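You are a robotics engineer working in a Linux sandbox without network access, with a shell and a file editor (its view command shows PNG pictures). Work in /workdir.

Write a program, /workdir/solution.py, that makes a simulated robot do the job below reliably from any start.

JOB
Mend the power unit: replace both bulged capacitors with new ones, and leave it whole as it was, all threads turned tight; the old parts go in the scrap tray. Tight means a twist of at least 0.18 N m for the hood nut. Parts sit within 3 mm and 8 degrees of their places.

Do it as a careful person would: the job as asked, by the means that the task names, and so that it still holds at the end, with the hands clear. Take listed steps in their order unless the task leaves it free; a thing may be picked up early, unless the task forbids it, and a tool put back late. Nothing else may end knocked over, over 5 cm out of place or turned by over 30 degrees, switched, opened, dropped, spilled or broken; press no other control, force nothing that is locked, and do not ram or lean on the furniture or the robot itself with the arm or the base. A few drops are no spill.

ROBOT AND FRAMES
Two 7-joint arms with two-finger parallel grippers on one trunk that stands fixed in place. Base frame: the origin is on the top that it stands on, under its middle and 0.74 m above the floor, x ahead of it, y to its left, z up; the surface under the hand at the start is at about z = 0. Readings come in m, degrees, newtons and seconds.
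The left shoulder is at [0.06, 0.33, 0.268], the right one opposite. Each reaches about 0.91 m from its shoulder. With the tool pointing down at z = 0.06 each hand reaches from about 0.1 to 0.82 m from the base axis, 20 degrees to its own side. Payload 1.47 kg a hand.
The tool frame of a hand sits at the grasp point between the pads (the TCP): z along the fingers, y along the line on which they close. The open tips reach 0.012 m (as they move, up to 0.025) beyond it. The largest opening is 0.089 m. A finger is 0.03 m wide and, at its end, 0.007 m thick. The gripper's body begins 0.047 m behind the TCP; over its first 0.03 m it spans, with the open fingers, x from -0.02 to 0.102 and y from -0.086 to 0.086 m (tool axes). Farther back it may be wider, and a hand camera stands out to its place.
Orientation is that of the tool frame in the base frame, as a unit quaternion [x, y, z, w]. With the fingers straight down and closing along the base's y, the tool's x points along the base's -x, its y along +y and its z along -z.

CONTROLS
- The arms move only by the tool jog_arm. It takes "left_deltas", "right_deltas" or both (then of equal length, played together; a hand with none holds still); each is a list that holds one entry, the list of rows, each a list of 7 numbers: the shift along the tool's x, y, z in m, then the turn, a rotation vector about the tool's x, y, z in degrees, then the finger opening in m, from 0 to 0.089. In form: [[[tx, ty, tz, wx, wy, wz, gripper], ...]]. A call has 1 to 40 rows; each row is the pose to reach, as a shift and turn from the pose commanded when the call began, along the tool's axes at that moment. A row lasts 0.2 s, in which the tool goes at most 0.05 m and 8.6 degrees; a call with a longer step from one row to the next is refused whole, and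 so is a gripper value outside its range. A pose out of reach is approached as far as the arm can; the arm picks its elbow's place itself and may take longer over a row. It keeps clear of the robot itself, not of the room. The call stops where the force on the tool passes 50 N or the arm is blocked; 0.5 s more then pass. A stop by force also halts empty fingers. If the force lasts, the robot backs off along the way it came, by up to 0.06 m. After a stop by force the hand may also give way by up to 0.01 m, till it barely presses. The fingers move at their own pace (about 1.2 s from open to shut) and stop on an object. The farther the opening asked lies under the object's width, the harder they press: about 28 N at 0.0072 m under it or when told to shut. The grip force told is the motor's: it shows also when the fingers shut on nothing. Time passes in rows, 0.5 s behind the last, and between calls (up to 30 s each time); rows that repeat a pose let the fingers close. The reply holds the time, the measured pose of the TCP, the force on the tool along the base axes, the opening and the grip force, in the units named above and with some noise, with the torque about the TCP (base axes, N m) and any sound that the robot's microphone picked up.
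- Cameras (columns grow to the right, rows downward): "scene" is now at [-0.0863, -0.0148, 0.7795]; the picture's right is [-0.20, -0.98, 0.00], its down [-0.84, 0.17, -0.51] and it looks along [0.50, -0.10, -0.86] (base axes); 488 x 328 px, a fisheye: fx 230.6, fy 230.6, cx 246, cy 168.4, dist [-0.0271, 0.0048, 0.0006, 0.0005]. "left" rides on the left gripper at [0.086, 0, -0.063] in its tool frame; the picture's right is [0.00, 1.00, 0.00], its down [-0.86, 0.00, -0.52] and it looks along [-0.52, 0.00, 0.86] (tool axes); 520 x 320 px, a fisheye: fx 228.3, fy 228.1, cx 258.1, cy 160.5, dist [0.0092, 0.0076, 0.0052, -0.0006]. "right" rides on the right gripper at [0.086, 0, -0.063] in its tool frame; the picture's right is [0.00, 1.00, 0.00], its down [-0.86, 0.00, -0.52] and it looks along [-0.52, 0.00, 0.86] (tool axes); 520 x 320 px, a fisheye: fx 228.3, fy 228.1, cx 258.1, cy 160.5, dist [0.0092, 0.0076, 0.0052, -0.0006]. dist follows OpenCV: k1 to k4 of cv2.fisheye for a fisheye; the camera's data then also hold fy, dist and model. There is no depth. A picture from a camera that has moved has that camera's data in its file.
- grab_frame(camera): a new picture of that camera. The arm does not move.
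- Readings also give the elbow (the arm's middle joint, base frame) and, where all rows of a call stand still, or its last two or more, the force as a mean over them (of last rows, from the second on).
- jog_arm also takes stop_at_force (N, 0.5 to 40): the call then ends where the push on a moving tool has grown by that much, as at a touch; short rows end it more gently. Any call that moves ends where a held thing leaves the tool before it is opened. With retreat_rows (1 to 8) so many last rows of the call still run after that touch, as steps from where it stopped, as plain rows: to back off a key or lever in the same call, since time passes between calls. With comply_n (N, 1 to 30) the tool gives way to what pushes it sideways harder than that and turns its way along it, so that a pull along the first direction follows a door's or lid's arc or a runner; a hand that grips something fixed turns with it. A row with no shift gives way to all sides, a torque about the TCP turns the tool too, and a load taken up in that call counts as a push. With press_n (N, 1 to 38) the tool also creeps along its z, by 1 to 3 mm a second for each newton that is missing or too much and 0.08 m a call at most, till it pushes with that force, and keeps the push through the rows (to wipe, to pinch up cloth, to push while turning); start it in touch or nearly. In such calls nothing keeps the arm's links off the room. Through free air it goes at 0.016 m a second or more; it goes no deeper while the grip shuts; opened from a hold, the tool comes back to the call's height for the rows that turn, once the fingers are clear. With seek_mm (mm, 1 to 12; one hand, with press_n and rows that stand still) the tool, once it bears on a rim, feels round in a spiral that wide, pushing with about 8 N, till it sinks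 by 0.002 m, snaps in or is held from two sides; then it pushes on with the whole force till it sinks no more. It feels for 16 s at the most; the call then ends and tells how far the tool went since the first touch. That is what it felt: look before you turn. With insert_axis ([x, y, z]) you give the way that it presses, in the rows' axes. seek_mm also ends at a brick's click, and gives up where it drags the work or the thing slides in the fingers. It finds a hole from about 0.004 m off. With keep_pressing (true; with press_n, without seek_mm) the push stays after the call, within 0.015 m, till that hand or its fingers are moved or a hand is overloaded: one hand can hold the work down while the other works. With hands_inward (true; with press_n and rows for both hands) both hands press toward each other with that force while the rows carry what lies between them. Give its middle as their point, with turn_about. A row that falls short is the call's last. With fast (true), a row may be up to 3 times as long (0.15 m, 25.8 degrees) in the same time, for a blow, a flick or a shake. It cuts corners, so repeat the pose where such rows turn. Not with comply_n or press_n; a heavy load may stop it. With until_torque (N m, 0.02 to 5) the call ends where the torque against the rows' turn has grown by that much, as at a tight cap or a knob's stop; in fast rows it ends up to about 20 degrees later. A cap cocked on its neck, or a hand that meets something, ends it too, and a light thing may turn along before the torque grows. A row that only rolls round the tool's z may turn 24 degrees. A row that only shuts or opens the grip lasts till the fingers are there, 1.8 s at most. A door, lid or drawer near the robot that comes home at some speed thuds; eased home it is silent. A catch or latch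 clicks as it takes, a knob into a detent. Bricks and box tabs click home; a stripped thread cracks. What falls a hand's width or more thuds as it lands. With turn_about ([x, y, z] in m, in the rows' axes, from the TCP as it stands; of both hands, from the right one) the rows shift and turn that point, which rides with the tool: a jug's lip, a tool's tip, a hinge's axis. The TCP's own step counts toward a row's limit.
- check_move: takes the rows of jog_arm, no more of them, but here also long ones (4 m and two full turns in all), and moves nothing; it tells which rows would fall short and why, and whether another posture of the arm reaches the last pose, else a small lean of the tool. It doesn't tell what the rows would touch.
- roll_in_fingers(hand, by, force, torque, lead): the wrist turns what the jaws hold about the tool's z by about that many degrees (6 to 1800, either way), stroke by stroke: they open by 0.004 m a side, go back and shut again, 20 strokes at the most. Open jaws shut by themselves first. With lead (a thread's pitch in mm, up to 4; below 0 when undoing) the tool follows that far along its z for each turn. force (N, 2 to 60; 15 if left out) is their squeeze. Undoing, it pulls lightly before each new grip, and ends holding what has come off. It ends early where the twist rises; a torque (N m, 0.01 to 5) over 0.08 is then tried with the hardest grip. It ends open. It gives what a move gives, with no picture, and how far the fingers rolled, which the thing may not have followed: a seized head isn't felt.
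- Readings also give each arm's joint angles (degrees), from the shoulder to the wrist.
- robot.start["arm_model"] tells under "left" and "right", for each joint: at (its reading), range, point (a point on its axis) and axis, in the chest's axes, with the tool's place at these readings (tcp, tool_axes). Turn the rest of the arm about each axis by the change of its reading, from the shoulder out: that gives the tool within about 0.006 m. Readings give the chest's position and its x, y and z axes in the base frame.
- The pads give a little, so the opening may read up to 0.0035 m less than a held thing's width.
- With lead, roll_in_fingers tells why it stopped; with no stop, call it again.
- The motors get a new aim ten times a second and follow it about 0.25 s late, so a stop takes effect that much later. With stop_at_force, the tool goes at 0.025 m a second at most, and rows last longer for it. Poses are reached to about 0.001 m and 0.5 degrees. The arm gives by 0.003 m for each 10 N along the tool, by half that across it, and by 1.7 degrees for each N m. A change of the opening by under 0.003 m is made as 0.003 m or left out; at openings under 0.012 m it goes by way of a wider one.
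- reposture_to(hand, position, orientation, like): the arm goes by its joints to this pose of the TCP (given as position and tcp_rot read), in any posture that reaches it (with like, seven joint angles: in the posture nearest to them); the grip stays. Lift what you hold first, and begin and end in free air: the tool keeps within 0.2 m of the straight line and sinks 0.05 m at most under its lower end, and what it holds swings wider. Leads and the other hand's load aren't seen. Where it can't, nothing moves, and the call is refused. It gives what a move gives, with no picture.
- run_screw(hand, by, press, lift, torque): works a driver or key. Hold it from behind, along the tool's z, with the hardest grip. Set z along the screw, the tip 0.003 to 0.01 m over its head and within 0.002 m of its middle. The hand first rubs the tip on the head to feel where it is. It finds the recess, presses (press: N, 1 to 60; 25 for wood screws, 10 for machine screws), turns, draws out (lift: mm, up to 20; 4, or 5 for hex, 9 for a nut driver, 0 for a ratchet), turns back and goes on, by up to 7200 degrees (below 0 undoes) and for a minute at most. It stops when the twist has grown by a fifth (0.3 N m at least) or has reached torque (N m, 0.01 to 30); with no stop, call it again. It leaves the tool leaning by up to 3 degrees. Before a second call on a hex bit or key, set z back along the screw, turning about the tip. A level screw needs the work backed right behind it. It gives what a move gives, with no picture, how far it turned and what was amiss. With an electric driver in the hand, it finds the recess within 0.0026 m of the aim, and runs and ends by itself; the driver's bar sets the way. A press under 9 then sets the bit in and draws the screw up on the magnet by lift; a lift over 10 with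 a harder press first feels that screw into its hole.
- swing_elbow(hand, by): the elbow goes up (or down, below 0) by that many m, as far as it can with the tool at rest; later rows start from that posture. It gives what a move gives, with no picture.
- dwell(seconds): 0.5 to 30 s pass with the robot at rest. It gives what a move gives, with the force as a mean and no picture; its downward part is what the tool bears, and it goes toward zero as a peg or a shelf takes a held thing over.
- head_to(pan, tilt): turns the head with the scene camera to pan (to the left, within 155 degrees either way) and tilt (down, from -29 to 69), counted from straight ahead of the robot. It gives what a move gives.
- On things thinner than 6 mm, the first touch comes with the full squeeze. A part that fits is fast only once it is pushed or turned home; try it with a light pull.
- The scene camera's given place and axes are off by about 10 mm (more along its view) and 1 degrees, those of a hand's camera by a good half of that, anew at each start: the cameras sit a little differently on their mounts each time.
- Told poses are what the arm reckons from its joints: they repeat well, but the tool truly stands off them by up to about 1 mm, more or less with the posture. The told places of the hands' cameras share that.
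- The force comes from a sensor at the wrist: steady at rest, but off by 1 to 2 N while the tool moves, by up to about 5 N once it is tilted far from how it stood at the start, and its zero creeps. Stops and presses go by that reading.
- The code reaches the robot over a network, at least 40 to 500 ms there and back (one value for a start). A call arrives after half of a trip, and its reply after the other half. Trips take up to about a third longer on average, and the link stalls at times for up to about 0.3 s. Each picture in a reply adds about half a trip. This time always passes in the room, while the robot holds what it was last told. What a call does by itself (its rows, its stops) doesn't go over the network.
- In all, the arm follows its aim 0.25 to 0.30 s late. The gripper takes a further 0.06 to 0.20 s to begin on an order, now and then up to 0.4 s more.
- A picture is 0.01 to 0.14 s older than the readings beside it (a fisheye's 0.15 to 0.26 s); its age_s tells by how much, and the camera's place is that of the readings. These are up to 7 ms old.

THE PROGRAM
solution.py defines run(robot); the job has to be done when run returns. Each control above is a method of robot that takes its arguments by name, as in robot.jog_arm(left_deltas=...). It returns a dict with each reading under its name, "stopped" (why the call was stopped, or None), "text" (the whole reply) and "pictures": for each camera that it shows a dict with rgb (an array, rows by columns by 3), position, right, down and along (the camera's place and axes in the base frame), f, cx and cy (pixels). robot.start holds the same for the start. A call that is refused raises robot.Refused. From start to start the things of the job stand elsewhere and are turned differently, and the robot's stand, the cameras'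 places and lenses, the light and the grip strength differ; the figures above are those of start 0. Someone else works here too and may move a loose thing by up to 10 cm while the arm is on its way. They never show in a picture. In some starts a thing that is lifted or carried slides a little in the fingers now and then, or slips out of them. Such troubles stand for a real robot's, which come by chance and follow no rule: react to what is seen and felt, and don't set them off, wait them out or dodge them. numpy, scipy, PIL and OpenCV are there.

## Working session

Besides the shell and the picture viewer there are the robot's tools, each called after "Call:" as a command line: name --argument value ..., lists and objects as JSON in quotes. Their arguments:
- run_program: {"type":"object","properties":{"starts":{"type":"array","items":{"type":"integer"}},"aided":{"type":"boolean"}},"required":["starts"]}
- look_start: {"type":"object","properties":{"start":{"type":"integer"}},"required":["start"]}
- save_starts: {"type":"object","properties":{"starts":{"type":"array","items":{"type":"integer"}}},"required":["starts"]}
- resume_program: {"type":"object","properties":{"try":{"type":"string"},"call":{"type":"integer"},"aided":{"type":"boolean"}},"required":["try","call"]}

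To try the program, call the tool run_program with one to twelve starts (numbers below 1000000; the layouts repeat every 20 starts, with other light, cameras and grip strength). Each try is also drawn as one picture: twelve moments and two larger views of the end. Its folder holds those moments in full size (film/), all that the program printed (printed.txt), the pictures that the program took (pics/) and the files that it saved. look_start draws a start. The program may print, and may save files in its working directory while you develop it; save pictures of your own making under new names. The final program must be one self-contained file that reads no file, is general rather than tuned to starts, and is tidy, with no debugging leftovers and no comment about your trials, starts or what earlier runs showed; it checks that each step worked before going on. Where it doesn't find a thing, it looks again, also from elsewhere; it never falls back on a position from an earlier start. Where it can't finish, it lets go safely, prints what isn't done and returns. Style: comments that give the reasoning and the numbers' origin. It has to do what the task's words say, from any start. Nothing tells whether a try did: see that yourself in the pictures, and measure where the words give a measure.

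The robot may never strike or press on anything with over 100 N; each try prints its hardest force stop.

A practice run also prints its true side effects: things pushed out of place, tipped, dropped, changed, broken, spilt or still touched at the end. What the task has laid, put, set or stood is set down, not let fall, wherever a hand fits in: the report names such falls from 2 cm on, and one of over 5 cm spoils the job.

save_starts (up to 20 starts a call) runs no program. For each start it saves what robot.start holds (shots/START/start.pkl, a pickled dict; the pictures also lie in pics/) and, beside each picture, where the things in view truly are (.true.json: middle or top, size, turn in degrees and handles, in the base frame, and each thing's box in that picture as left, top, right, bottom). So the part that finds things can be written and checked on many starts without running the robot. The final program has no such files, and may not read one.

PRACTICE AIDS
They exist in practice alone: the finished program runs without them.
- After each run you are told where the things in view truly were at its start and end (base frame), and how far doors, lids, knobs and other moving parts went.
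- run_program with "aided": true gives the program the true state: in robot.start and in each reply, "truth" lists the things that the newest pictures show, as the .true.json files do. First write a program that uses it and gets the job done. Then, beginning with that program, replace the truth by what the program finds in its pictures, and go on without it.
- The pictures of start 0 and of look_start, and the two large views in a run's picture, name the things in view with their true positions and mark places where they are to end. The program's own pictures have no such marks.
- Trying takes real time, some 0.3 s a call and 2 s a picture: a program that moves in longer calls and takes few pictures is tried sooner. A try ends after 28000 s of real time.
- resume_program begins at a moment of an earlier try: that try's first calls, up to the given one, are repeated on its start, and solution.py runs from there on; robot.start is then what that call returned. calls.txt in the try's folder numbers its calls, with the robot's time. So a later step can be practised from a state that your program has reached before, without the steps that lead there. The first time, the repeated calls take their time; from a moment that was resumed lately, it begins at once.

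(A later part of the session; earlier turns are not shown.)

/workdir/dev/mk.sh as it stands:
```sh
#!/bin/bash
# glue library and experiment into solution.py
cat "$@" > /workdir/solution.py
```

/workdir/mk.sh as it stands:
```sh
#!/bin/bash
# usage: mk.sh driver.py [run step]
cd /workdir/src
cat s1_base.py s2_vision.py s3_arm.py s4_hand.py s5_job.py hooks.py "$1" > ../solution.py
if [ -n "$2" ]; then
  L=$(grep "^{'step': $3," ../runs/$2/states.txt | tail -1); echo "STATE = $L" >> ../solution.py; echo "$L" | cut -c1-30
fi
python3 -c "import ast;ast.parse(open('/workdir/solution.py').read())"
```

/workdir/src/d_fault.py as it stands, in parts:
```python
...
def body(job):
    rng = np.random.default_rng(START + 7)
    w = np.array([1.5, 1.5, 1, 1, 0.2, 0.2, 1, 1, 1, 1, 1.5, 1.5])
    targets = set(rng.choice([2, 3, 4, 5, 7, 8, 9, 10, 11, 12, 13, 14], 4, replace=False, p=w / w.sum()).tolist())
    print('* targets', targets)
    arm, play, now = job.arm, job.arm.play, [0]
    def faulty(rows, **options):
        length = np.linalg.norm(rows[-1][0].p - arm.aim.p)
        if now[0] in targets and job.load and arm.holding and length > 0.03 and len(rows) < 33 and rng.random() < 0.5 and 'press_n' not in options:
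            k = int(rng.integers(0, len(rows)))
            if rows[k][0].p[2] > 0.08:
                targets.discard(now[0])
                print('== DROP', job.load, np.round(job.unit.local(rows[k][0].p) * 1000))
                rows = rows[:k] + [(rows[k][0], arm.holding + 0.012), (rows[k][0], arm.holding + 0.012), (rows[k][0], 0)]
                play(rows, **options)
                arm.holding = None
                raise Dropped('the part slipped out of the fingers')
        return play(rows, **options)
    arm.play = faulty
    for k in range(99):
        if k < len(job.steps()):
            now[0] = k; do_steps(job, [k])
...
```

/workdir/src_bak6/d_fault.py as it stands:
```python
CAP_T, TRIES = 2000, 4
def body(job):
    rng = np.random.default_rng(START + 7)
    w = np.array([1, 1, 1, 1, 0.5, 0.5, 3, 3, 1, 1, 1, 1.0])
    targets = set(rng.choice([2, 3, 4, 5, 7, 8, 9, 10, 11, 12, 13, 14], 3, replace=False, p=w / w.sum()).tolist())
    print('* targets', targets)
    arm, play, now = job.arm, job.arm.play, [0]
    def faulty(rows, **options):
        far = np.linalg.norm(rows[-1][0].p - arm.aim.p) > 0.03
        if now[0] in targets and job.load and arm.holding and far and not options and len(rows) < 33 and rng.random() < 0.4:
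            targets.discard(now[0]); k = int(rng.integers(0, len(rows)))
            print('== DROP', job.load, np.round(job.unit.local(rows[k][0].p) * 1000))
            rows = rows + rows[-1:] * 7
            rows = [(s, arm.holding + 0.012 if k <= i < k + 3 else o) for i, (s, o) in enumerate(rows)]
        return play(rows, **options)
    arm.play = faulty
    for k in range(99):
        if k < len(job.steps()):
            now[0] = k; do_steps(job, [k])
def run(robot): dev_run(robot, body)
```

```bash
cd /workdir; grep -n -A14 'collar 2.96' runs/027_start162/log.txt | cut -c1-330 | sed 's/q=\[[^]]*\]//; s/left joints allow[^]]*\]//'; grep -A9 'collar 2.89' runs/027_start162/log.txt | cut -c1-200 | sed 's/q=\[[^]]*\]//; s/left joints allow[^]]*\]//'
```

```text
127:* collar 2.96
128-  [101] t=213.0 l1  p=[370.1 312.5  35.7] yaw=89.7 lean=-0.0 F=[0.2, 0.1, 0.2] Tz=-0.01 w=0.04   
129-  [102] t=214.2 l2  p=[370.4 312.8  60.6] yaw=89.7 lean=-0.0 F=[0.1, 0.0, 0.0] Tz=-0.01 w=0.04   
130-  [103] t=215.6 l3  p=[371.  307.9  62. ] yaw=89.8 lean=-10.1 F=[0.2, 0.0, 0.0] Tz=-0.01 w=0.04   
131-  [104] t=216.7 l2  p=[370.1 307.2  60.8] yaw=89.8 lean=-10.1 F=[0.1, 0.0, 0.2] Tz=-0.01 w=0.04   
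132-  [105] t=218.5 l5 {'stop_at_force': 7} p=[369.3 307.6  36.3] yaw=89.8 lean=-10.1 F=[0.3, -0.2, 0.3] Tz=-0.02 w=0.04   
133-  [106] t=220.0 l1  p=[369.3 307.6  36.4] yaw=89.8 lean=-10.1 F=[0.4, -0.1, 0.7] Tz=-0.02 w=0.026   
134-  [107] t=221.9 l5  p=[369.6 307.3 134.6] yaw=89.8 lean=-10.1 F=[0.1, 0.1, -0.7] Tz=-0.01 w=0.026   
135-  [108] t=223.7 l5  p=[369.  335.2 220.1] yaw=89.7 lean=-0.1 F=[0.1, 0.0, -0.4] Tz=-0.02 w=0.026   
136-  [109] t=223.7 pic
137-  [110] check every row is in reach
138-  [111] t=226.0 l5  p=[369.  334.4 134.3] yaw=-269.8 lean=0.1 F=[0.0, -0.1, -0.3] Tz=-0.01 w=0.026   
139-  [112] t=228.0 l10  p=[369.8 333.  110.7] yaw=89.7 lean=51.8 F=[0.3, -0.4, 0.5] Tz=-0.04 w=0.0  STOP stopped in row 7 (left hand): the held thing left the tool; the commanded pose is now the  
140-put back: the part slipped out of the fingers
141-  [113] t=229.2 l1  p=[370.  333.4 110.8] yaw=89.8 lean=51.6 F=[0.3, -0.2, 0.2] Tz=-0.04 w=0.01   
* collar 2.89
  [135] t=263.9 l1  p=[370.1 302.9  34.6] yaw=-180.6 lean=-0.1 F=[0.0, -0.2, 0.0] Tz=-0.02 w=0.04   
  [136] t=265.1 l2  p=[369.1 303.3  60.1] yaw=-180.6 lean=-0.1 F=[-0.1, -0.1, -0.1] Tz=-0.01 w=0.04   
  [137] t=266.4 l3  p=[374.6 302.9  61.4] yaw=-180.5 lean=-10.0 F=[-0.1, -0.1, -0.1] Tz=-0.03 w=0.04   
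  [138] t=268.2 l5 {'stop_at_force': 7} p=[374.7 303.2  36.6] yaw=-180.5 lean=-10.0 F=[-0.2, 0.0, 0.1] Tz=-0.02 w=0.04   left joints allow a turn about the tool's z of: 
  [139] t=269.8 l1  p=[374.6 303.2  36.7] yaw=-180.5 lean=-10.0 F=[-0.2, 0.1, 0.2] Tz=-0.02 w=0.026   
  [140] t=271.6 l5  p=[374.6 303.6 134.7] yaw=-180.5 lean=-10.0 F=[0.0, -0.3, -0.6] Tz=-0.04 w=0.026   
  [141] t=275.0 l13  p=[369.2 334.7 219.5] yaw=89.6 lean=-0.0 F=[0.0, -0.1, -0.6] Tz=-0.01 w=0.026   
  [142] t=275.0 pic
  [143] check every row is in reach
```

```bash
cd /workdir; sed -i 's/w = np.array(\[1.5, 1.5, 1, 1, 0.2, 0.2, 1, 1, 1, 1, 1.5, 1.5\])/w = np.array([1, 1, 1.5, 1.5, 0.7, 0.7, 1, 1, 1.5, 1.5, 1, 1])/' src/d_fault.py; ./mk.sh d_fault.py
```

```text
(no output)
```

Call:
run_program --starts '[160,164,166,167,168,169,171,173,175,176,178,179]' --aided true

```text
start 160: the program ran to its end; ended at 912 s after 418 calls; force stops 0; side effects: none; picture: runs/028_start160/film.png
truly, at the start (base frame, m): vented hood middle [0.399, 0.1, 0.062], turned -90.0 degrees; capacitor middle [0.278, -0.143, 0.02], turned 4.0 degrees; capacitor middle [0.319, -0.16, 0.041], turned -90.0 degrees; hood nut middle [0.399, 0.198, 0.083], turned -90.0 degrees; hood nut middle [0.399, 0.002, 0.083], turned -90.0 degrees; scrap top [0.405, -0.168, 0.012], turned 96.0 degrees; scrap tray middle [0.405, -0.168, 0.02], turned 96.0 degrees; power unit middle [0.399, 0.1, 0.05], turned -90.0 degrees; power job board middle [0.474, 0.1, 0.012], turned -90.0 degrees; power unit leaflet middle [0.635, 0.1, 0.141], turned -90.0 degrees
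truly, at the end (base frame, m): vented hood middle [0.398, 0.101, 0.062], turned -90.0 degrees; hood nut middle [0.398, 0.199, 0.083], turned 41.0 degrees; hood nut middle [0.399, 0.003, 0.083], turned 59.0 degrees; bulged capacitor middle [0.394, -0.195, 0.024], turned 94.0 degrees; bulged capacitor middle [0.401, -0.139, 0.024], turned -83.0 degrees; scrap top [0.405, -0.168, 0.012], turned 96.0 degrees; power unit middle [0.398, 0.101, 0.05], turned -90.0 degrees; power job board middle [0.474, 0.1, 0.012], turned -90.0 degrees; power unit leaflet middle [0.635, 0.1, 0.141], turned -90.0 degrees; scrap tray middle [0.405, -0.168, 0.02], turned 96.0 degrees; pocket torch middle [0.085, -0.585, 0.048], turned -86.0 degrees; screen cloth middle [0.293, -0.686, 0.02], its own corners [[0.177, -0.641, 0.001], [0.224, -0.76, 0.001], [0.358, -0.703, 0.001], [0.304, -0.585, 0.001]], 20% lying open; valve carton middle [0.015, -0.585, 0.038], turned -86.0 degrees; caddy leaflet middle [0.529, -0.55, 0.133], turned -90.0 degrees
END ok 912.0 ['take off: the part slipped out of the fingers', 'put back: the part slipped out of the fingers']

start 164: the program ran to its end; ended at 1116 s after 545 calls; force stops 0; side effects: none; picture: runs/028_start164/film.png
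truly, at the start (base frame, m): vented hood middle [0.399, 0.1, 0.062], turned -90.0 degrees; capacitor middle [0.251, -0.112, 0.02], turned 134.0 degrees; capacitor middle [0.355, -0.181, 0.021], turned 127.0 degrees; hood nut middle [0.399, 0.198, 0.083], turned -90.0 degrees; hood nut middle [0.399, 0.002, 0.083], turned -90.0 degrees; scrap top [0.434, -0.135, 0.012], turned -90.0 degrees; scrap tray middle [0.434, -0.135, 0.02], turned -90.0 degrees; power unit middle [0.399, 0.1, 0.05], turned -90.0 degrees; power unit leaflet middle [0.635, 0.1, 0.141], turned -90.0 degrees; power job board middle [0.474, 0.1, 0.012], turned -90.0 degrees; caddy leaflet middle [0.529, -0.55, 0.133], turned -90.0 degrees
truly, at the end (base frame, m): vented hood middle [0.399, 0.1, 0.062], turned -90.0 degrees; hood nut middle [0.399, 0.198, 0.083], turned -67.0 degrees; hood nut middle [0.399, 0.002, 0.083], turned 61.0 degrees; bulged capacitor middle [0.422, -0.162, 0.024], turned 87.0 degrees; bulged capacitor middle [0.422, -0.103, 0.024], turned 85.0 degrees; scrap top [0.434, -0.135, 0.012], turned -90.0 degrees; power unit middle [0.399, 0.1, 0.05], turned -90.0 degrees; power job board middle [0.474, 0.1, 0.012], turned -90.0 degrees; scrap tray middle [0.434, -0.135, 0.02], turned -90.0 degrees; power unit leaflet middle [0.635, 0.1, 0.141], turned -90.0 degrees; pocket torch middle [0.085, -0.585, 0.048], turned -86.0 degrees; screen cloth middle [0.293, -0.686, 0.02], its own corners [[0.177, -0.641, 0.001], [0.224, -0.76, 0.001], [0.358, -0.703, 0.001], [0.304, -0.585, 0.001]], 20% lying open; valve carton middle [0.015, -0.585, 0.038], turned -86.0 degrees; caddy leaflet middle [0.529, -0.55, 0.133], turned -90.0 degrees
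END ok 1115.9 ['take off: the part slipped out of the fingers', 'install cap: the part slipped out of the fingers', 'put back: the part slipped out of the fingers']

start 166: the program ran to its end; ended at 1154 s after 538 calls; force stops 0; side effects: none; picture: runs/028_start166/film.png
truly, at the start (base frame, m): vented hood middle [0.349, 0.2, 0.062], turned -90.0 degrees; capacitor middle [0.21, -0.038, 0.02], turned 162.0 degrees; capacitor middle [0.319, -0.052, 0.02], turned 22.0 degrees; hood nut middle [0.349, 0.298, 0.083], turned -90.0 degrees; hood nut middle [0.349, 0.102, 0.083], turned -90.0 degrees; scrap top [0.384, -0.035, 0.012], turned -90.0 degrees; scrap tray middle [0.384, -0.035, 0.02], turned -90.0 degrees; power unit leaflet middle [0.585, 0.2, 0.141], turned -90.0 degrees; power job board middle [0.424, 0.2, 0.012], turned -90.0 degrees; power unit middle [0.349, 0.2, 0.05], turned -90.0 degrees
truly, at the end (base frame, m): vented hood middle [0.349, 0.201, 0.062], turned -90.0 degrees; hood nut middle [0.348, 0.298, 0.083], turned 33.0 degrees; hood nut middle [0.349, 0.102, 0.083], turned 58.0 degrees; bulged capacitor middle [0.372, -0.061, 0.024], turned 88.0 degrees; bulged capacitor middle [0.377, 0.001, 0.024], turned 82.0 degrees; scrap top [0.384, -0.035, 0.012], turned -90.0 degrees; power unit middle [0.349, 0.2, 0.05], turned -90.0 degrees; power job board middle [0.424, 0.2, 0.012], turned -90.0 degrees; scrap tray middle [0.384, -0.035, 0.02], turned -90.0 degrees; power unit leaflet middle [0.585, 0.2, 0.141], turned -90.0 degrees; screen cloth middle [0.243, -0.586, 0.02], its own corners [[0.127, -0.541, 0.001], [0.174, -0.66, 0.001], [0.308, -0.603, 0.001], [0.254, -0.485, 0.001]], 20% lying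 open; pocket torch middle [0.035, -0.485, 0.048], turned -86.0 degrees; valve carton middle [-0.035, -0.485, 0.038], turned -86.0 degrees; caddy leaflet middle [0.479, -0.45, 0.133], turned -90.0 degrees
END ok 1153.6 ['take off: the part slipped out of the fingers', 'install cap: the part slipped out of the fingers']

start 167: the program ran to its end; ended at 881 s after 429 calls; force stops 0; side effects: none; picture: runs/028_start167/film.png
truly, at the start (base frame, m): vented hood middle [0.399, 0.1, 0.062], turned -90.0 degrees; capacitor middle [0.271, -0.136, 0.02], turned -20.0 degrees; capacitor middle [0.321, -0.182, 0.041], turned -105.0 degrees; hood nut middle [0.399, 0.198, 0.083], turned -90.0 degrees; hood nut middle [0.399, 0.002, 0.083], turned -90.0 degrees; scrap top [0.422, -0.155, 0.012], turned 174.0 degrees; scrap tray middle [0.422, -0.155, 0.02], turned 174.0 degrees; power unit middle [0.399, 0.1, 0.05], turned -90.0 degrees; power job board middle [0.474, 0.1, 0.012], turned -90.0 degrees; power unit leaflet middle [0.635, 0.1, 0.141], turned -90.0 degrees
truly, at the end (base frame, m): clamp bar middle [0.399, 0.099, 0.071], turned -90.0 degrees; vented hood middle [0.397, 0.229, 0.072], turned -33.0 degrees; capacitor middle [0.399, 0.078, 0.043], turned -90.0 degrees; capacitor middle [0.399, 0.122, 0.043], turned -90.0 degrees; capacitor middle [0.399, 0.034, 0.043], turned -90.0 degrees; hood nut middle [0.344, 0.396, 0.015], turned 62.0 degrees; hood nut middle [0.444, 0.396, 0.015], turned 90.0 degrees; bulged capacitor middle [0.449, -0.145, 0.024], turned 174.0 degrees; bulged capacitor middle [0.387, -0.146, 0.024], turned 179.0 degrees; scrap top [0.422, -0.155, 0.012], turned 174.0 degrees; power unit middle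 [0.399, 0.1, 0.05], turned -90.0 degrees; power job board middle [0.474, 0.1, 0.012], turned -90.0 degrees; power unit leaflet middle [0.635, 0.1, 0.141], turned -90.0 degrees; pocket torch middle [0.085, -0.585, 0.048], turned -86.0 degrees; screen cloth middle [0.293, -0.686, 0.02], its own corners [[0.177, -0.641, 0.001], [0.224, -0.76, 0.001], [0.358, -0.703, 0.001], [0.304, -0.585, 0.001]], 20% lying open; valve carton middle [0.015, -0.585, 0.038], turned -86.0 degrees
END Trouble the fingers closed on 0.000 m instead of 0.016 m 880.8 ['take off: the part slipped out of the fingers', 'put back: the fingers met something on the way down', 'put back: the part slipped out of the fingers', 'put back: the fingers closed on 0.000 m instead of 0.016 m', 'put back: the fingers closed on 0.000 m instead of 0.016 m', 'put back: the fingers closed on 0.000 m instead of 0.016 m']

start 168: the program ran to its end; ended at 1160 s after 510 calls; force stops 0; side effects: none; picture: runs/028_start168/film.png
truly, at the start (base frame, m): vented hood middle [0.349, 0.15, 0.062], turned -90.0 degrees; capacitor middle [0.195, 0.076, 0.02], turned -119.0 degrees; capacitor middle [0.279, -0.21, 0.02], turned 146.0 degrees; hood nut middle [0.349, 0.248, 0.083], turned -90.0 degrees; hood nut middle [0.349, 0.052, 0.083], turned -90.0 degrees; scrap top [0.375, -0.102, 0.012], turned -26.0 degrees; power unit leaflet middle [0.585, 0.15, 0.141], turned -90.0 degrees; scrap tray middle [0.375, -0.102, 0.02], turned -26.0 degrees; power unit middle [0.349, 0.15, 0.05], turned -90.0 degrees; power job board middle [0.424, 0.15, 0.012], turned -90.0 degrees
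truly, at the end (base frame, m): vented hood middle [0.349, 0.151, 0.062], turned -90.0 degrees; hood nut middle [0.348, 0.248, 0.083], turned -89.0 degrees; hood nut middle [0.348, 0.052, 0.083], turned 62.0 degrees; bulged capacitor middle [0.404, -0.103, 0.024], turned 154.0 degrees; bulged capacitor middle [0.353, -0.075, 0.024], turned 155.0 degrees; scrap top [0.375, -0.102, 0.012], turned -26.0 degrees; power unit middle [0.348, 0.15, 0.05], turned -90.0 degrees; power job board middle [0.424, 0.15, 0.012], turned -90.0 degrees; power unit leaflet middle [0.585, 0.15, 0.141], turned -90.0 degrees; scrap tray middle [0.375, -0.102, 0.02], turned -26.0 degrees; screen cloth middle [0.243, -0.636, 0.02], its own corners [[0.127, -0.591, 0.001], [0.174, -0.71, 0.001], [0.308, -0.653, 0.001], [0.254, -0.535, 0.001]], 20% lying open; pocket torch middle [0.035, -0.535, 0.048], turned -86.0 degrees; caddy leaflet middle [0.479, -0.5, 0.133], turned -90.0 degrees; valve carton middle [-0.035, -0.535, 0.038], turned -86.0 degrees
END ok 1160.3 ['take off: the part slipped out of the fingers', 'take off: the part slipped out of the fingers', 'install cap: the part slipped out of the fingers']

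start 169: the program ran to its end; ended at 835 s after 414 calls; force stops 0; side effects: none; picture: runs/028_start169/film.png
truly, at the start (base frame, m): vented hood middle [0.349, 0.1, 0.062], turned -90.0 degrees; capacitor middle [0.179, -0.098, 0.02], turned -95.0 degrees; capacitor middle [0.269, -0.16, 0.041], turned -90.0 degrees; hood nut middle [0.349, 0.198, 0.083], turned -90.0 degrees; hood nut middle [0.349, 0.002, 0.083], turned -90.0 degrees; scrap top [0.374, -0.172, 0.012], turned -23.0 degrees; scrap tray middle [0.374, -0.172, 0.02], turned -23.0 degrees; power unit middle [0.349, 0.1, 0.05], turned -90.0 degrees; power unit leaflet middle [0.585, 0.1, 0.141], turned -90.0 degrees; power job board middle [0.424, 0.1, 0.012], turned -90.0 degrees
truly, at the end (base frame, m): vented hood middle [0.349, 0.1, 0.064], turned -90.0 degrees; hood nut middle [0.315, 0.39, 0.015], turned -47.0 degrees; hood nut middle [0.395, 0.396, 0.015], turned 44.0 degrees; bulged capacitor middle [0.408, -0.173, 0.024], turned -24.0 degrees; bulged capacitor middle [0.349, -0.149, 0.024], turned 158.0 degrees; scrap top [0.374, -0.172, 0.012], turned -23.0 degrees; power unit middle [0.349, 0.1, 0.05], turned -90.0 degrees; power job board middle [0.424, 0.1, 0.012], turned -90.0 degrees; screen cloth middle [0.243, -0.686, 0.02], its own corners [[0.127, -0.641, 0.001], [0.174, -0.76, 0.001], [0.308, -0.703, 0.001], [0.255, -0.585, 0.001]], 20% lying open; pocket torch middle [0.035, -0.585, 0.048], turned -86.0 degrees; caddy leaflet middle [0.479, -0.55, 0.133], turned -90.0 degrees; valve carton middle [-0.035, -0.585, 0.038], turned -86.0 degrees; power unit leaflet middle [0.585, 0.1, 0.141], turned -90.0 degrees
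END Dropped the part slipped out of the fingers 834.8 ['take off: the part slipped out of the fingers', 'put back: the part slipped out of the fingers', 'put back: the unit is not where it was', 'put back: the unit is not where it was', 'put back: the unit is not where it was', 'put back: the unit is not where it was']

start 171: the program ran to its end; ended at 1380 s after 603 calls; force stops 0; side effects: none; picture: runs/028_start171/film.png
truly, at the start (base frame, m): vented hood middle [0.399, 0.1, 0.062], turned -90.0 degrees; capacitor middle [0.267, 0.104, 0.02], turned 158.0 degrees; capacitor middle [0.363, -0.245, 0.02], turned 63.0 degrees; hood nut middle [0.399, 0.198, 0.083], turned -90.0 degrees; hood nut middle [0.399, 0.002, 0.083], turned -90.0 degrees; scrap top [0.434, -0.135, 0.012], turned -90.0 degrees; scrap tray middle [0.434, -0.135, 0.02], turned -90.0 degrees; power unit middle [0.399, 0.1, 0.05], turned -90.0 degrees; power job board middle [0.474, 0.1, 0.012], turned -90.0 degrees; power unit leaflet middle [0.635, 0.1, 0.141], turned -90.0 degrees
truly, at the end (base frame, m): vented hood middle [0.399, 0.101, 0.062], turned -90.0 degrees; hood nut middle [0.399, 0.198, 0.083], turned 49.0 degrees; hood nut middle [0.399, 0.002, 0.083], turned 161.0 degrees; bulged capacitor middle [0.423, -0.161, 0.024], turned 89.0 degrees; bulged capacitor middle [0.427, -0.104, 0.024], turned 89.0 degrees; scrap top [0.434, -0.135, 0.012], turned -90.0 degrees; power unit middle [0.399, 0.1, 0.05], turned -90.0 degrees; power job board middle [0.474, 0.1, 0.012], turned -90.0 degrees; scrap tray middle [0.434, -0.135, 0.02], turned -90.0 degrees; power unit leaflet middle [0.635, 0.1, 0.141], turned -90.0 degrees; pocket torch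 middle [0.085, -0.585, 0.048], turned -86.0 degrees; screen cloth middle [0.293, -0.686, 0.02], its own corners [[0.177, -0.641, 0.001], [0.224, -0.76, 0.001], [0.358, -0.703, 0.001], [0.304, -0.585, 0.001]], 20% lying open; valve carton middle [0.015, -0.585, 0.038], turned -86.0 degrees; caddy leaflet middle [0.529, -0.55, 0.133], turned -90.0 degrees
END ok 1380.1 ['take off: the part slipped out of the fingers', 'take off: the part slipped out of the fingers', 'install cap: the part slipped out of the fingers']

start 173: the program ran to its end; ended at 908 s after 433 calls; force stops 0; side effects: none; picture: runs/028_start173/film.png
truly, at the start (base frame, m): vented hood middle [0.399, 0.1, 0.062], turned -90.0 degrees; capacitor middle [0.231, -0.034, 0.02], turned 22.0 degrees; capacitor middle [0.339, -0.237, 0.02], turned 91.0 degrees; hood nut middle [0.399, 0.198, 0.083], turned -90.0 degrees; hood nut middle [0.399, 0.002, 0.083], turned -90.0 degrees; scrap top [0.434, -0.135, 0.012], turned -90.0 degrees; power unit middle [0.399, 0.1, 0.05], turned -90.0 degrees; power job board middle [0.474, 0.1, 0.012], turned -90.0 degrees; power unit leaflet middle [0.635, 0.1, 0.141], turned -90.0 degrees; scrap tray middle [0.434, -0.135, 0.02], turned -90.0 degrees
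truly, at the end (base frame, m): vented hood middle [0.398, 0.102, 0.062], turned -90.0 degrees; hood nut middle [0.397, 0.199, 0.083], turned 49.0 degrees; hood nut middle [0.398, 0.003, 0.083], turned 59.0 degrees; bulged capacitor middle [0.421, -0.162, 0.024], turned 88.0 degrees; bulged capacitor middle [0.424, -0.106, 0.024], turned -91.0 degrees; scrap top [0.434, -0.135, 0.012], turned -90.0 degrees; power unit middle [0.398, 0.101, 0.05], turned -90.0 degrees; power job board middle [0.474, 0.1, 0.012], turned -90.0 degrees; scrap tray middle [0.434, -0.135, 0.02], turned -90.0 degrees; power unit leaflet middle [0.635, 0.1, 0.141], turned -90.0 degrees; pocket torch middle [0.085, -0.585, 0.048], turned -86.0 degrees; screen cloth middle [0.293, -0.686, 0.02], its own corners [[0.177, -0.641, 0.001], [0.224, -0.76, 0.001], [0.358, -0.703, 0.001], [0.304, -0.585, 0.001]], 20% lying open; valve carton middle [0.015, -0.585, 0.038], turned -86.0 degrees; caddy leaflet middle [0.529, -0.55, 0.133], turned -90.0 degrees
END ok 907.9 ['take off: the part slipped out of the fingers', 'install cap: the part slipped out of the fingers']

start 175: the program ran to its end; ended at 1019 s after 520 calls; force stops 0; side effects: none; picture: runs/028_start175/film.png
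truly, at the start (base frame, m): vented hood middle [0.399, 0.1, 0.062], turned -90.0 degrees; capacitor middle [0.282, -0.115, 0.02], turned 5.0 degrees; capacitor middle [0.357, -0.21, 0.02], turned -52.0 degrees; hood nut middle [0.399, 0.198, 0.083], turned -90.0 degrees; hood nut middle [0.399, 0.002, 0.083], turned -90.0 degrees; scrap top [0.434, -0.135, 0.012], turned -90.0 degrees; scrap tray middle [0.434, -0.135, 0.02], turned -90.0 degrees; power unit middle [0.399, 0.1, 0.05], turned -90.0 degrees; power job board middle [0.474, 0.1, 0.012], turned -90.0 degrees; power unit leaflet middle [0.635, 0.1, 0.141], turned -90.0 degrees; caddy leaflet middle [0.529, -0.55, 0.133], turned -90.0 degrees
truly, at the end (base frame, m): vented hood middle [0.399, 0.101, 0.062], turned -90.0 degrees; hood nut middle [0.398, 0.199, 0.083], turned 36.0 degrees; hood nut middle [0.399, 0.003, 0.083], turned 60.0 degrees; bulged capacitor middle [0.422, -0.161, 0.024], turned 85.0 degrees; bulged capacitor middle [0.433, -0.109, 0.024], turned -89.0 degrees; scrap top [0.434, -0.135, 0.012], turned -90.0 degrees; power unit middle [0.398, 0.101, 0.05], turned -90.0 degrees; power job board middle [0.474, 0.1, 0.012], turned -90.0 degrees; scrap tray middle [0.434, -0.135, 0.02], turned -90.0 degrees; power unit leaflet middle [0.635, 0.1, 0.141], turned -90.0 degrees; pocket torch middle [0.085, -0.585, 0.048], turned -86.0 degrees; screen cloth middle [0.293, -0.686, 0.02], its own corners [[0.177, -0.641, 0.001], [0.224, -0.76, 0.001], [0.358, -0.703, 0.001], [0.304, -0.585, 0.001]], 20% lying open; valve carton middle [0.015, -0.585, 0.038], turned -86.0 degrees; caddy leaflet middle [0.529, -0.55, 0.133], turned -90.0 degrees
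END ok 1018.6 ['take off: the part slipped out of the fingers', 'take off: the part slipped out of the fingers', 'remove cap: the part slipped out of the fingers']

start 176: the program ran to its end; ended at 969 s after 470 calls; force stops 0; side effects: none; picture: runs/028_start176/film.png
truly, at the start (base frame, m): vented hood middle [0.399, 0.2, 0.062], turned -90.0 degrees; capacitor middle [0.299, 0.067, 0.02], turned 95.0 degrees; capacitor middle [0.351, -0.129, 0.02], turned 142.0 degrees; hood nut middle [0.399, 0.298, 0.083], turned -90.0 degrees; hood nut middle [0.399, 0.102, 0.083], turned -90.0 degrees; scrap top [0.434, -0.035, 0.012], turned -90.0 degrees; scrap tray middle [0.434, -0.035, 0.02], turned -90.0 degrees; power unit middle [0.399, 0.2, 0.05], turned -90.0 degrees; power unit leaflet middle [0.635, 0.2, 0.141], turned -90.0 degrees; power job board middle [0.474, 0.2, 0.012], turned -90.0 degrees
truly, at the end (base frame, m): vented hood middle [0.399, 0.2, 0.062], turned -89.0 degrees; hood nut middle [0.398, 0.298, 0.083], turned -48.0 degrees; hood nut middle [0.399, 0.102, 0.083], turned 60.0 degrees; bulged capacitor middle [0.422, -0.062, 0.024], turned 89.0 degrees; bulged capacitor middle [0.439, -0.007, 0.024], turned 87.0 degrees; scrap top [0.434, -0.035, 0.012], turned -90.0 degrees; power unit middle [0.398, 0.2, 0.05], turned -90.0 degrees; power job board middle [0.474, 0.2, 0.012], turned -90.0 degrees; scrap tray middle [0.434, -0.035, 0.02], turned -90.0 degrees; power unit leaflet middle [0.635, 0.2, 0.141], turned -90.0 degrees; screen cloth middle [0.293, -0.586, 0.02], its own corners [[0.177, -0.541, 0.001], [0.224, -0.66, 0.001], [0.358, -0.603, 0.001], [0.304, -0.485, 0.001]], 20% lying open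; pocket torch middle [0.085, -0.485, 0.048], turned -86.0 degrees; valve carton middle [0.015, -0.485, 0.038], turned -86.0 degrees; caddy leaflet middle [0.529, -0.45, 0.133], turned -90.0 degrees
END ok 968.9 ['take off: the part slipped out of the fingers', 'put back: the part slipped out of the fingers']

start 178: the program ran to its end; ended at 1142 s after 490 calls; force stops 0; side effects: pu old2 was dropped, not set down; picture: runs/028_start178/film.png
truly, at the start (base frame, m): vented hood middle [0.349, 0.05, 0.062], turned -90.0 degrees; capacitor middle [0.202, -0.157, 0.02], turned 28.0 degrees; capacitor middle [0.264, -0.249, 0.025], turned -111.0 degrees; hood nut middle [0.349, 0.148, 0.083], turned -90.0 degrees; hood nut middle [0.349, -0.048, 0.083], turned -90.0 degrees; scrap top [0.384, -0.185, 0.012], turned -90.0 degrees; power unit leaflet middle [0.585, 0.05, 0.141], turned -90.0 degrees; scrap tray middle [0.384, -0.185, 0.02], turned -90.0 degrees; power job board middle [0.424, 0.05, 0.012], turned -90.0 degrees; power unit middle [0.349, 0.05, 0.05], turned -90.0 degrees; caddy leaflet middle [0.479, -0.6, 0.133], turned -90.0 degrees
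truly, at the end (base frame, m): vented hood middle [0.349, 0.05, 0.062], turned -90.0 degrees; hood nut middle [0.348, 0.148, 0.083], turned 41.0 degrees; hood nut middle [0.349, -0.048, 0.083], turned -33.0 degrees; bulged capacitor middle [0.372, -0.216, 0.024], turned -89.0 degrees; bulged capacitor middle [0.408, -0.188, 0.031], turned -101.0 degrees; scrap top [0.384, -0.185, 0.012], turned -90.0 degrees; power unit middle [0.348, 0.05, 0.05], turned -90.0 degrees; power job board middle [0.424, 0.05, 0.012], turned -90.0 degrees; scrap tray middle [0.384, -0.185, 0.02], turned -90.0 degrees; power unit leaflet middle [0.585, 0.05, 0.141], turned -90.0 degrees; pocket torch middle [0.035, -0.635, 0.048], turned -86.0 degrees; screen cloth middle [0.243, -0.736, 0.02], its own corners [[0.127, -0.691, 0.001], [0.174, -0.81, 0.001], [0.308, -0.753, 0.001], [0.254, -0.635, 0.001]], 20% lying open; caddy leaflet middle [0.479, -0.6, 0.133], turned -90.0 degrees; valve carton middle [-0.035, -0.635, 0.038], turned -86.0 degrees
END ok 1142.2 ['take off: the part slipped out of the fingers', 'take off: the part slipped out of the fingers', 'remove cap: the part slipped out of the fingers', 'install cap: the part slipped out of the fingers']

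start 179: the program ran to its end; ended at 1378 s after 657 calls; force stops 0; side effects: none; picture: runs/028_start179/film.png
truly, at the start (base frame, m): vented hood middle [0.399, 0.1, 0.062], turned -90.0 degrees; capacitor middle [0.319, -0.09, 0.041], turned -90.0 degrees; capacitor middle [0.316, -0.248, 0.02], turned -168.0 degrees; hood nut middle [0.399, 0.198, 0.083], turned -90.0 degrees; hood nut middle [0.399, 0.002, 0.083], turned -90.0 degrees; scrap top [0.412, -0.147, 0.012], turned 108.0 degrees; power unit middle [0.399, 0.1, 0.05], turned -90.0 degrees; scrap tray middle [0.412, -0.147, 0.02], turned 108.0 degrees; power job board middle [0.474, 0.1, 0.012], turned -90.0 degrees; power unit leaflet middle [0.635, 0.1, 0.141], turned -90.0 degrees; caddy leaflet middle [0.529, -0.55, 0.133], turned -90.0 degrees
truly, at the end (base frame, m): vented hood middle [0.399, 0.101, 0.062], turned -90.0 degrees; hood nut middle [0.398, 0.198, 0.083], turned 39.0 degrees; hood nut middle [0.399, 0.002, 0.083], turned 60.0 degrees; bulged capacitor middle [0.428, -0.122, 0.024], turned -3.0 degrees; bulged capacitor middle [0.39, -0.12, 0.024], turned 110.0 degrees; scrap top [0.412, -0.147, 0.012], turned 108.0 degrees; power unit middle [0.398, 0.1, 0.05], turned -90.0 degrees; power job board middle [0.474, 0.1, 0.012], turned -90.0 degrees; power unit leaflet middle [0.635, 0.1, 0.141], turned -90.0 degrees; scrap tray middle [0.412, -0.147, 0.02], turned 108.0 degrees; pocket torch middle [0.085, -0.585, 0.048], turned -86.0 degrees; screen cloth middle [0.293, -0.686, 0.02], its own corners [[0.177, -0.641, 0.001], [0.224, -0.76, 0.001], [0.358, -0.703, 0.001], [0.304, -0.585, 0.001]], 20% lying open; valve carton middle [0.015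, -0.585, 0.038], turned -86.0 degrees; caddy leaflet middle [0.529, -0.55, 0.133], turned -90.0 degrees
END ok 1378.3 ['remove cap: the part slipped out of the fingers', 'install cap: the part slipped out of the fingers', 'install cap: no spare capacitor could be stood up']
```

```bash
cd /workdir; ls runs/028_start167; for s in 167 169; do echo "--- $s"; sed -n '/== 12/,$p' runs/028_start$s/log.txt | grep -v '^  \|^Trace\|^$\|^During' | head -36 | cut -c1-170; done; grep -l '^remove cap: the part slipped' runs/0[12][0-46-9]_*/log.txt runs/02[0-4]*/log.txt 2>/dev/null | sort -u | while read f; do grep -q DROP $f || echo $f; done
```

```text
calls.txt
film
film.png
log.txt
pics
printed.txt
solution.py
states.txt
views.pkl
--- 167
== 12 put the hood back 607.9
* sight 0.80 [ 0.29 -0.11  0.  ] -0.02033
* locate hood 0.95 [395.1  304.54  59.  ] 89.97 [0. 0. 1.]
* pick hood 0.90 [395.14 304.46  59.  ] 89.95 [-0.  0.  1.] 179.97 (0, 0)
* gripped [ 0.86  0.   28.4 ]
== DROP hood [ -2. 130. 185.]
put back: the part slipped out of the fingers
* locate hood 0.81 [406.55 245.76  85.59] 58.98 [0.28 0.46 0.84]
* back hood [  8.72 145.5    8.59] 58.78
* locate hood 0.82 [406.49 245.82  85.33] 59.03 [0.28 0.46 0.84]
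* locate hood 0.82 [406.43 245.74  85.21] 59.01 [0.28 0.46 0.84]
* pick hood 0.84 [406.5  246.04  85.21] 59.07 [0.28 0.46 0.84] 149.05 (0, 0)
put back: the fingers closed on 0.000 m instead of 0.016 m
* locate hood 0.81 [406.76 245.79  85.06] 58.96 [0.28 0.46 0.84]
* back hood [  8.94 145.53   8.06] 58.76
* locate hood 0.81 [406.46 245.27  85.47] 58.92 [0.28 0.46 0.84]
* locate hood 0.81 [406.58 245.55  85.41] 58.92 [0.28 0.46 0.84]
* pick hood 0.84 [406.76 245.58  85.41] 58.95 [0.28 0.46 0.84] 148.95 (0, 0.0045)
put back: the fingers closed on 0.000 m instead of 0.016 m
* locate hood 0.81 [403.66 239.96  85.25] 58.17 [0.28 0.46 0.84]
* back hood [  5.81 139.71   8.25] 57.97
* locate hood 0.82 [403.84 240.34  85.13] 58.19 [0.28 0.46 0.84]
* locate hood 0.81 [403.51 240.2   85.31] 58.21 [0.28 0.46 0.84]
* pick hood 0.84 [403.84 240.26  85.31] 58.24 [0.28 0.46 0.84] 148.24 (0, 0)
put back: the fingers closed on 0.000 m instead of 0.016 m
* locate hood 0.82 [403.37 239.08  85.38] 58.07 [0.28 0.46 0.84]
* back hood [  5.52 138.83   8.38] 57.87
* locate hood 0.81 [403.25 239.42  85.29] 58.05 [0.28 0.46 0.84]
* locate hood 0.82 [402.96 238.97  85.36] 58.12 [0.28 0.46 0.84]
* pick hood 0.83 [403.36 239.1   85.36] 58.16 [0.28 0.46 0.84] 148.15 (0, 0.0045)
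put back: the fingers closed on 0.000 m instead of 0.016 m
* locate hood 0.82 [400.63 235.06  85.31] 57.17 [0.29 0.45 0.84]
* back hood [  2.78 134.82   8.31] 56.97
* locate hood 0.82 [401.   235.1   85.22] 57.16 [0.29 0.45 0.84]
* locate hood 0.82 [400.76 235.19  85.05] 57.18 [0.29 0.46 0.84]
* pick hood 0.83 [400.8  235.42  85.05] 57.22 [0.29 0.46 0.84] 147.23 (0, -0.0045)
--- 169
== 12 put the hood back 733.7
* sight 0.76 [-0.04  0.05 -0.  ] -0.06143
* locate hood 0.93 [344.07 304.19  59.  ] 89.43 [0. 0. 1.]
* pick hood 0.88 [344.09 304.26  59.  ] 89.44 [0. 0. 1.] 179.43 (0, 0)
* gripped [ 0.49  0.   27.9 ]
* held 0.72 [ 0.38  0.2  27.9 ] -90.16 was [ 0.49  0.   27.9 ] -89.99 free 0.73 [ 0.24  0.25 28.35] [0.08 0.13] 
* touch [0.12 0.4  3.9 ] [ 0.5  0.5 -1.7]
* pushed [ 0.62 -1.2   2.3 ] [-0.8 -0.1  3.7]
* locate hood 0.87 [349.44  99.16  79.3 ] 0.04216 [-0.   -0.02  1.  ]
* back hood [ 0.47 -0.96  2.3 ] 0.22
== 13 put the left nut back 772.0
* sight 0.41 [-0.04  0.41  0.  ] -0.06028
* sight 0.39 [ 0.69 -6.6   0.  ] 0.09238
* sight 0.42 [-0.36  0.16  0.  ] -0.22
put back: the unit is not where it was
* sight 0.37 [ 1.02 -5.98 -0.  ] 0.01934
* sight 0.59 [-0.5  -0.06  0.  ] -0.15
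* sight 0.37 [ 0.48 -6.16  0.  ] -0.015
put back: the unit is not where it was
* sight 0.42 [-0.48  0.56  0.  ] -0.14
* sight 0.40 [ 0.9  -7.22  0.  ] 0.06526
* sight 0.38 [-0.24  0.43  0.  ] -0.19
put back: the unit is not where it was
* sight 0.36 [ 0.14 -6.18  0.  ] -0.03433
* sight 0.57 [0.22 0.58 0.  ] -0.003386
* sight 0.37 [ 0.29 -6.66  0.  ] 0.05667
put back: the unit is not where it was
* sight 0.44 [-0.18  0.25  0.  ] -0.07832
* sight 0.40 [ 0.43 -6.41  0.  ] 0.08808
* sight 0.39 [-0.27 -0.05  0.  ] -0.20
put back: the unit is not where it was
* sight 0.37 [ 0.87 -6.33  0.  ] 0.24
* sight 0.64 [-0.3   0.75  0.  ] -0.17
* locate left nut 0.98 [295.61 396.16  21.  ] 88.15 [0. 0. 1.]
* pick left nut 0.97 [295.53 395.88  21.  ] 87.47 [-0.  0.  1.] 89.77 (0, 0)
* gripped [ 0.08  0.   13.9 ]
runs/022_start100/log.txt
runs/022_start118/log.txt
```

```bash
cd /workdir; wc -l src/*.py; cat mk.sh final.sh; ls runs | tail -30
```

```text
     1 src/d_all.py
    23 src/d_drop.py
    24 src/d_fault.py
    16 src/d_flip.py
     1 src/d_open.py
     9 src/d_spare.py
    28 src/d_t.py
    19 src/d_x.py
    81 src/hooks.py
   101 src/s1_base.py
   501 src/s2_vision.py
   185 src/s3_arm.py
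   222 src/s4_hand.py
  1136 src/s5_job.py
    13 src/s6_run.py
  2360 total
#!/bin/bash
# usage: mk.sh driver.py [run step]
cd /workdir/src
cat s1_base.py s2_vision.py s3_arm.py s4_hand.py s5_job.py hooks.py "$1" > ../solution.py
if [ -n "$2" ]; then
  L=$(grep "^{'step': $3," ../runs/$2/states.txt | tail -1); echo "STATE = $L" >> ../solution.py; echo "$L" | cut -c1-30
fi
python3 -c "import ast;ast.parse(open('/workdir/solution.py').read())"
#!/bin/bash
# builds the final solution.py: no hooks, no notes
cd /workdir/src
cat s1_base.py s2_vision.py s3_arm.py s4_hand.py s5_job.py s6_run.py > /tmp/raw.py
python3 - <<'P'
import ast
s=open('/tmp/raw.py').read(); L=s.split('\n'); drop=set()
for n in ast.walk(ast.parse(s)):
    if isinstance(n,ast.Expr) and isinstance(n.value,ast.Call) and getattr(n.value.func,'attr','')=='note': drop|=set(range(n.lineno-1,n.end_lineno))
    if isinstance(n,ast.FunctionDef) and n.name=='note': drop|=set(range(n.lineno-1,n.end_lineno+1))
out='\n'.join(l for i,l in enumerate(L) if i not in drop).rstrip('\n')+'\n'
ast.parse(out); assert 'note(' not in out
open('/workdir/solution.py','w').write(out); print(out.count('\n'),'lines; longest',max(map(len,out.split('\n'))))
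P
024_start139
025_start128
026_start140
026_start141
026_start142
026_start144
026_start145
026_start146
026_start147
026_start149
026_start150
026_start153
026_start155
026_start157
027_start161
027_start162
027_start163
027_start165
028_start160
028_start164
028_start166
028_start167
028_start168
028_start169
028_start171
028_start173
028_start175
028_start176
028_start178
028_start179
```

```bash
cd /workdir; cat src/s1_base.py
```

```text
"""Mend the power unit: swap its two bulged capacitors for the spares and close it again.

The left hand does the work and its camera does the seeing.  Lengths are in m, angles in
degrees, forces in N.  Sizes of parts were measured in rectified pictures and by touch.
"""
from collections import namedtuple
from contextlib import suppress
from functools import lru_cache

import cv2
import numpy as np
from scipy.optimize import least_squares, minimize
from scipy.spatial.transform import Rotation

# ---------------------------------------------------------------------------- the parts

MAT_Z = 0.008                    # top of the job board; the table round it is at 0
BASE_Z = 0.025                   # rim of the unit's base
BOARD_Z = 0.026                  # circuit board, on which the capacitors and the hood stand
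BAR_Z = 0.075                    # top of the clamp bar in its place
HOOD_Z = 0.077                   # top of the hood in its place
STUD_Z = 0.092                   # tips of the two studs
HOLDER_Z = 0.024                 # top of the wooden holder for spares
TRAY_Z, TRAY_FLOOR_Z = 0.032, 0.012
MAT_FRONT, MAT_SIDE = 0.19, 0.36 # the mat's edges, from the unit's middle
LEAFLET_X = 0.14                 # the leaflet's foot is this far behind the unit's middle
STUDS = (0.098, -0.098)          # along the unit from its middle, like the sockets
SOCKETS = (-0.066, -0.022, 0.022, 0.066)
HOLES = (-0.035, 0.035)          # along the holder from its middle
CAP_R, CAP_H, PIN_H = 0.0125, 0.040, 0.007
STRIPE = 27.5                    # the pale polarity stripe spans this angle to either side
NUT_R, NUT_H, PITCH = 0.013, 0.013, 0.001
DISC_H = 0.010                   # of a nut's knurled disc; the rest of its height is a collar below
BAR_H, HOOD_H, HANDLE_H = 0.008, 0.051, 0.020
REACH_OF_TIPS = 0.025            # of the fingers beyond the grasp point, at the openings used here


def finger_thickness(up, x):
    """Of a finger, that far up from its tip and x from its middle: a plate, a block behind it, then links."""
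    block = 0.0145 if abs(x) < 0.008 else 0.007
    return np.interp(up, [0.008, 0.010, 0.035, 0.045, 0.06], [0.007, block, block, 0.025, 0.040])


# ---------------------------------------------------------------------------- geometry

def turn(axis, degrees):
    return Rotation.from_euler(axis, degrees, degrees=True).as_matrix()


def wrap(degrees, period=360):
    return (degrees + period / 2) % period - period / 2


def heading(vector):
    return np.degrees(np.arctan2(vector[1], vector[0]))


def apart(a, b):
    """Distance on the level."""
    return np.hypot(a[0] - b[0], a[1] - b[1])


def at_height(point, z):
    return np.array([point[0], point[1], z])


class Pose:
    """A place and an orientation; calling it takes local points to the outer frame."""

    def __init__(self, p=(0, 0, 0), R=np.eye(3)):
        self.p, self.R = np.array(p, float), R

    def __call__(self, points):
        return self.p + np.asarray(points, float) @ self.R.T

    def __matmul__(self, other):
        return Pose(self(other.p), self.R @ other.R)

    def local(self, points):
        return (np.asarray(points, float) - self.p) @ self.R

    def inverse(self):
        return Pose(-self.p @ self.R, self.R.T)

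    def nudged(self, step):
        """Shifted by step[:3] in the outer frame, turned by step[3:] about its own axes."""
        return Pose(self.p + step[:3], self.R @ Rotation.from_rotvec(step[3:], degrees=True).as_matrix())

    @property
    def yaw(self):
        return heading(self.R[:, 0])


def level(point, z, yaw):
    return Pose(at_height(point, z), turn('z', yaw))


def turned_to(pose, yaw):
    """Turned about its own z, which is taken to be near upright."""
    return pose @ Pose(R=turn('z', yaw - pose.yaw))
```

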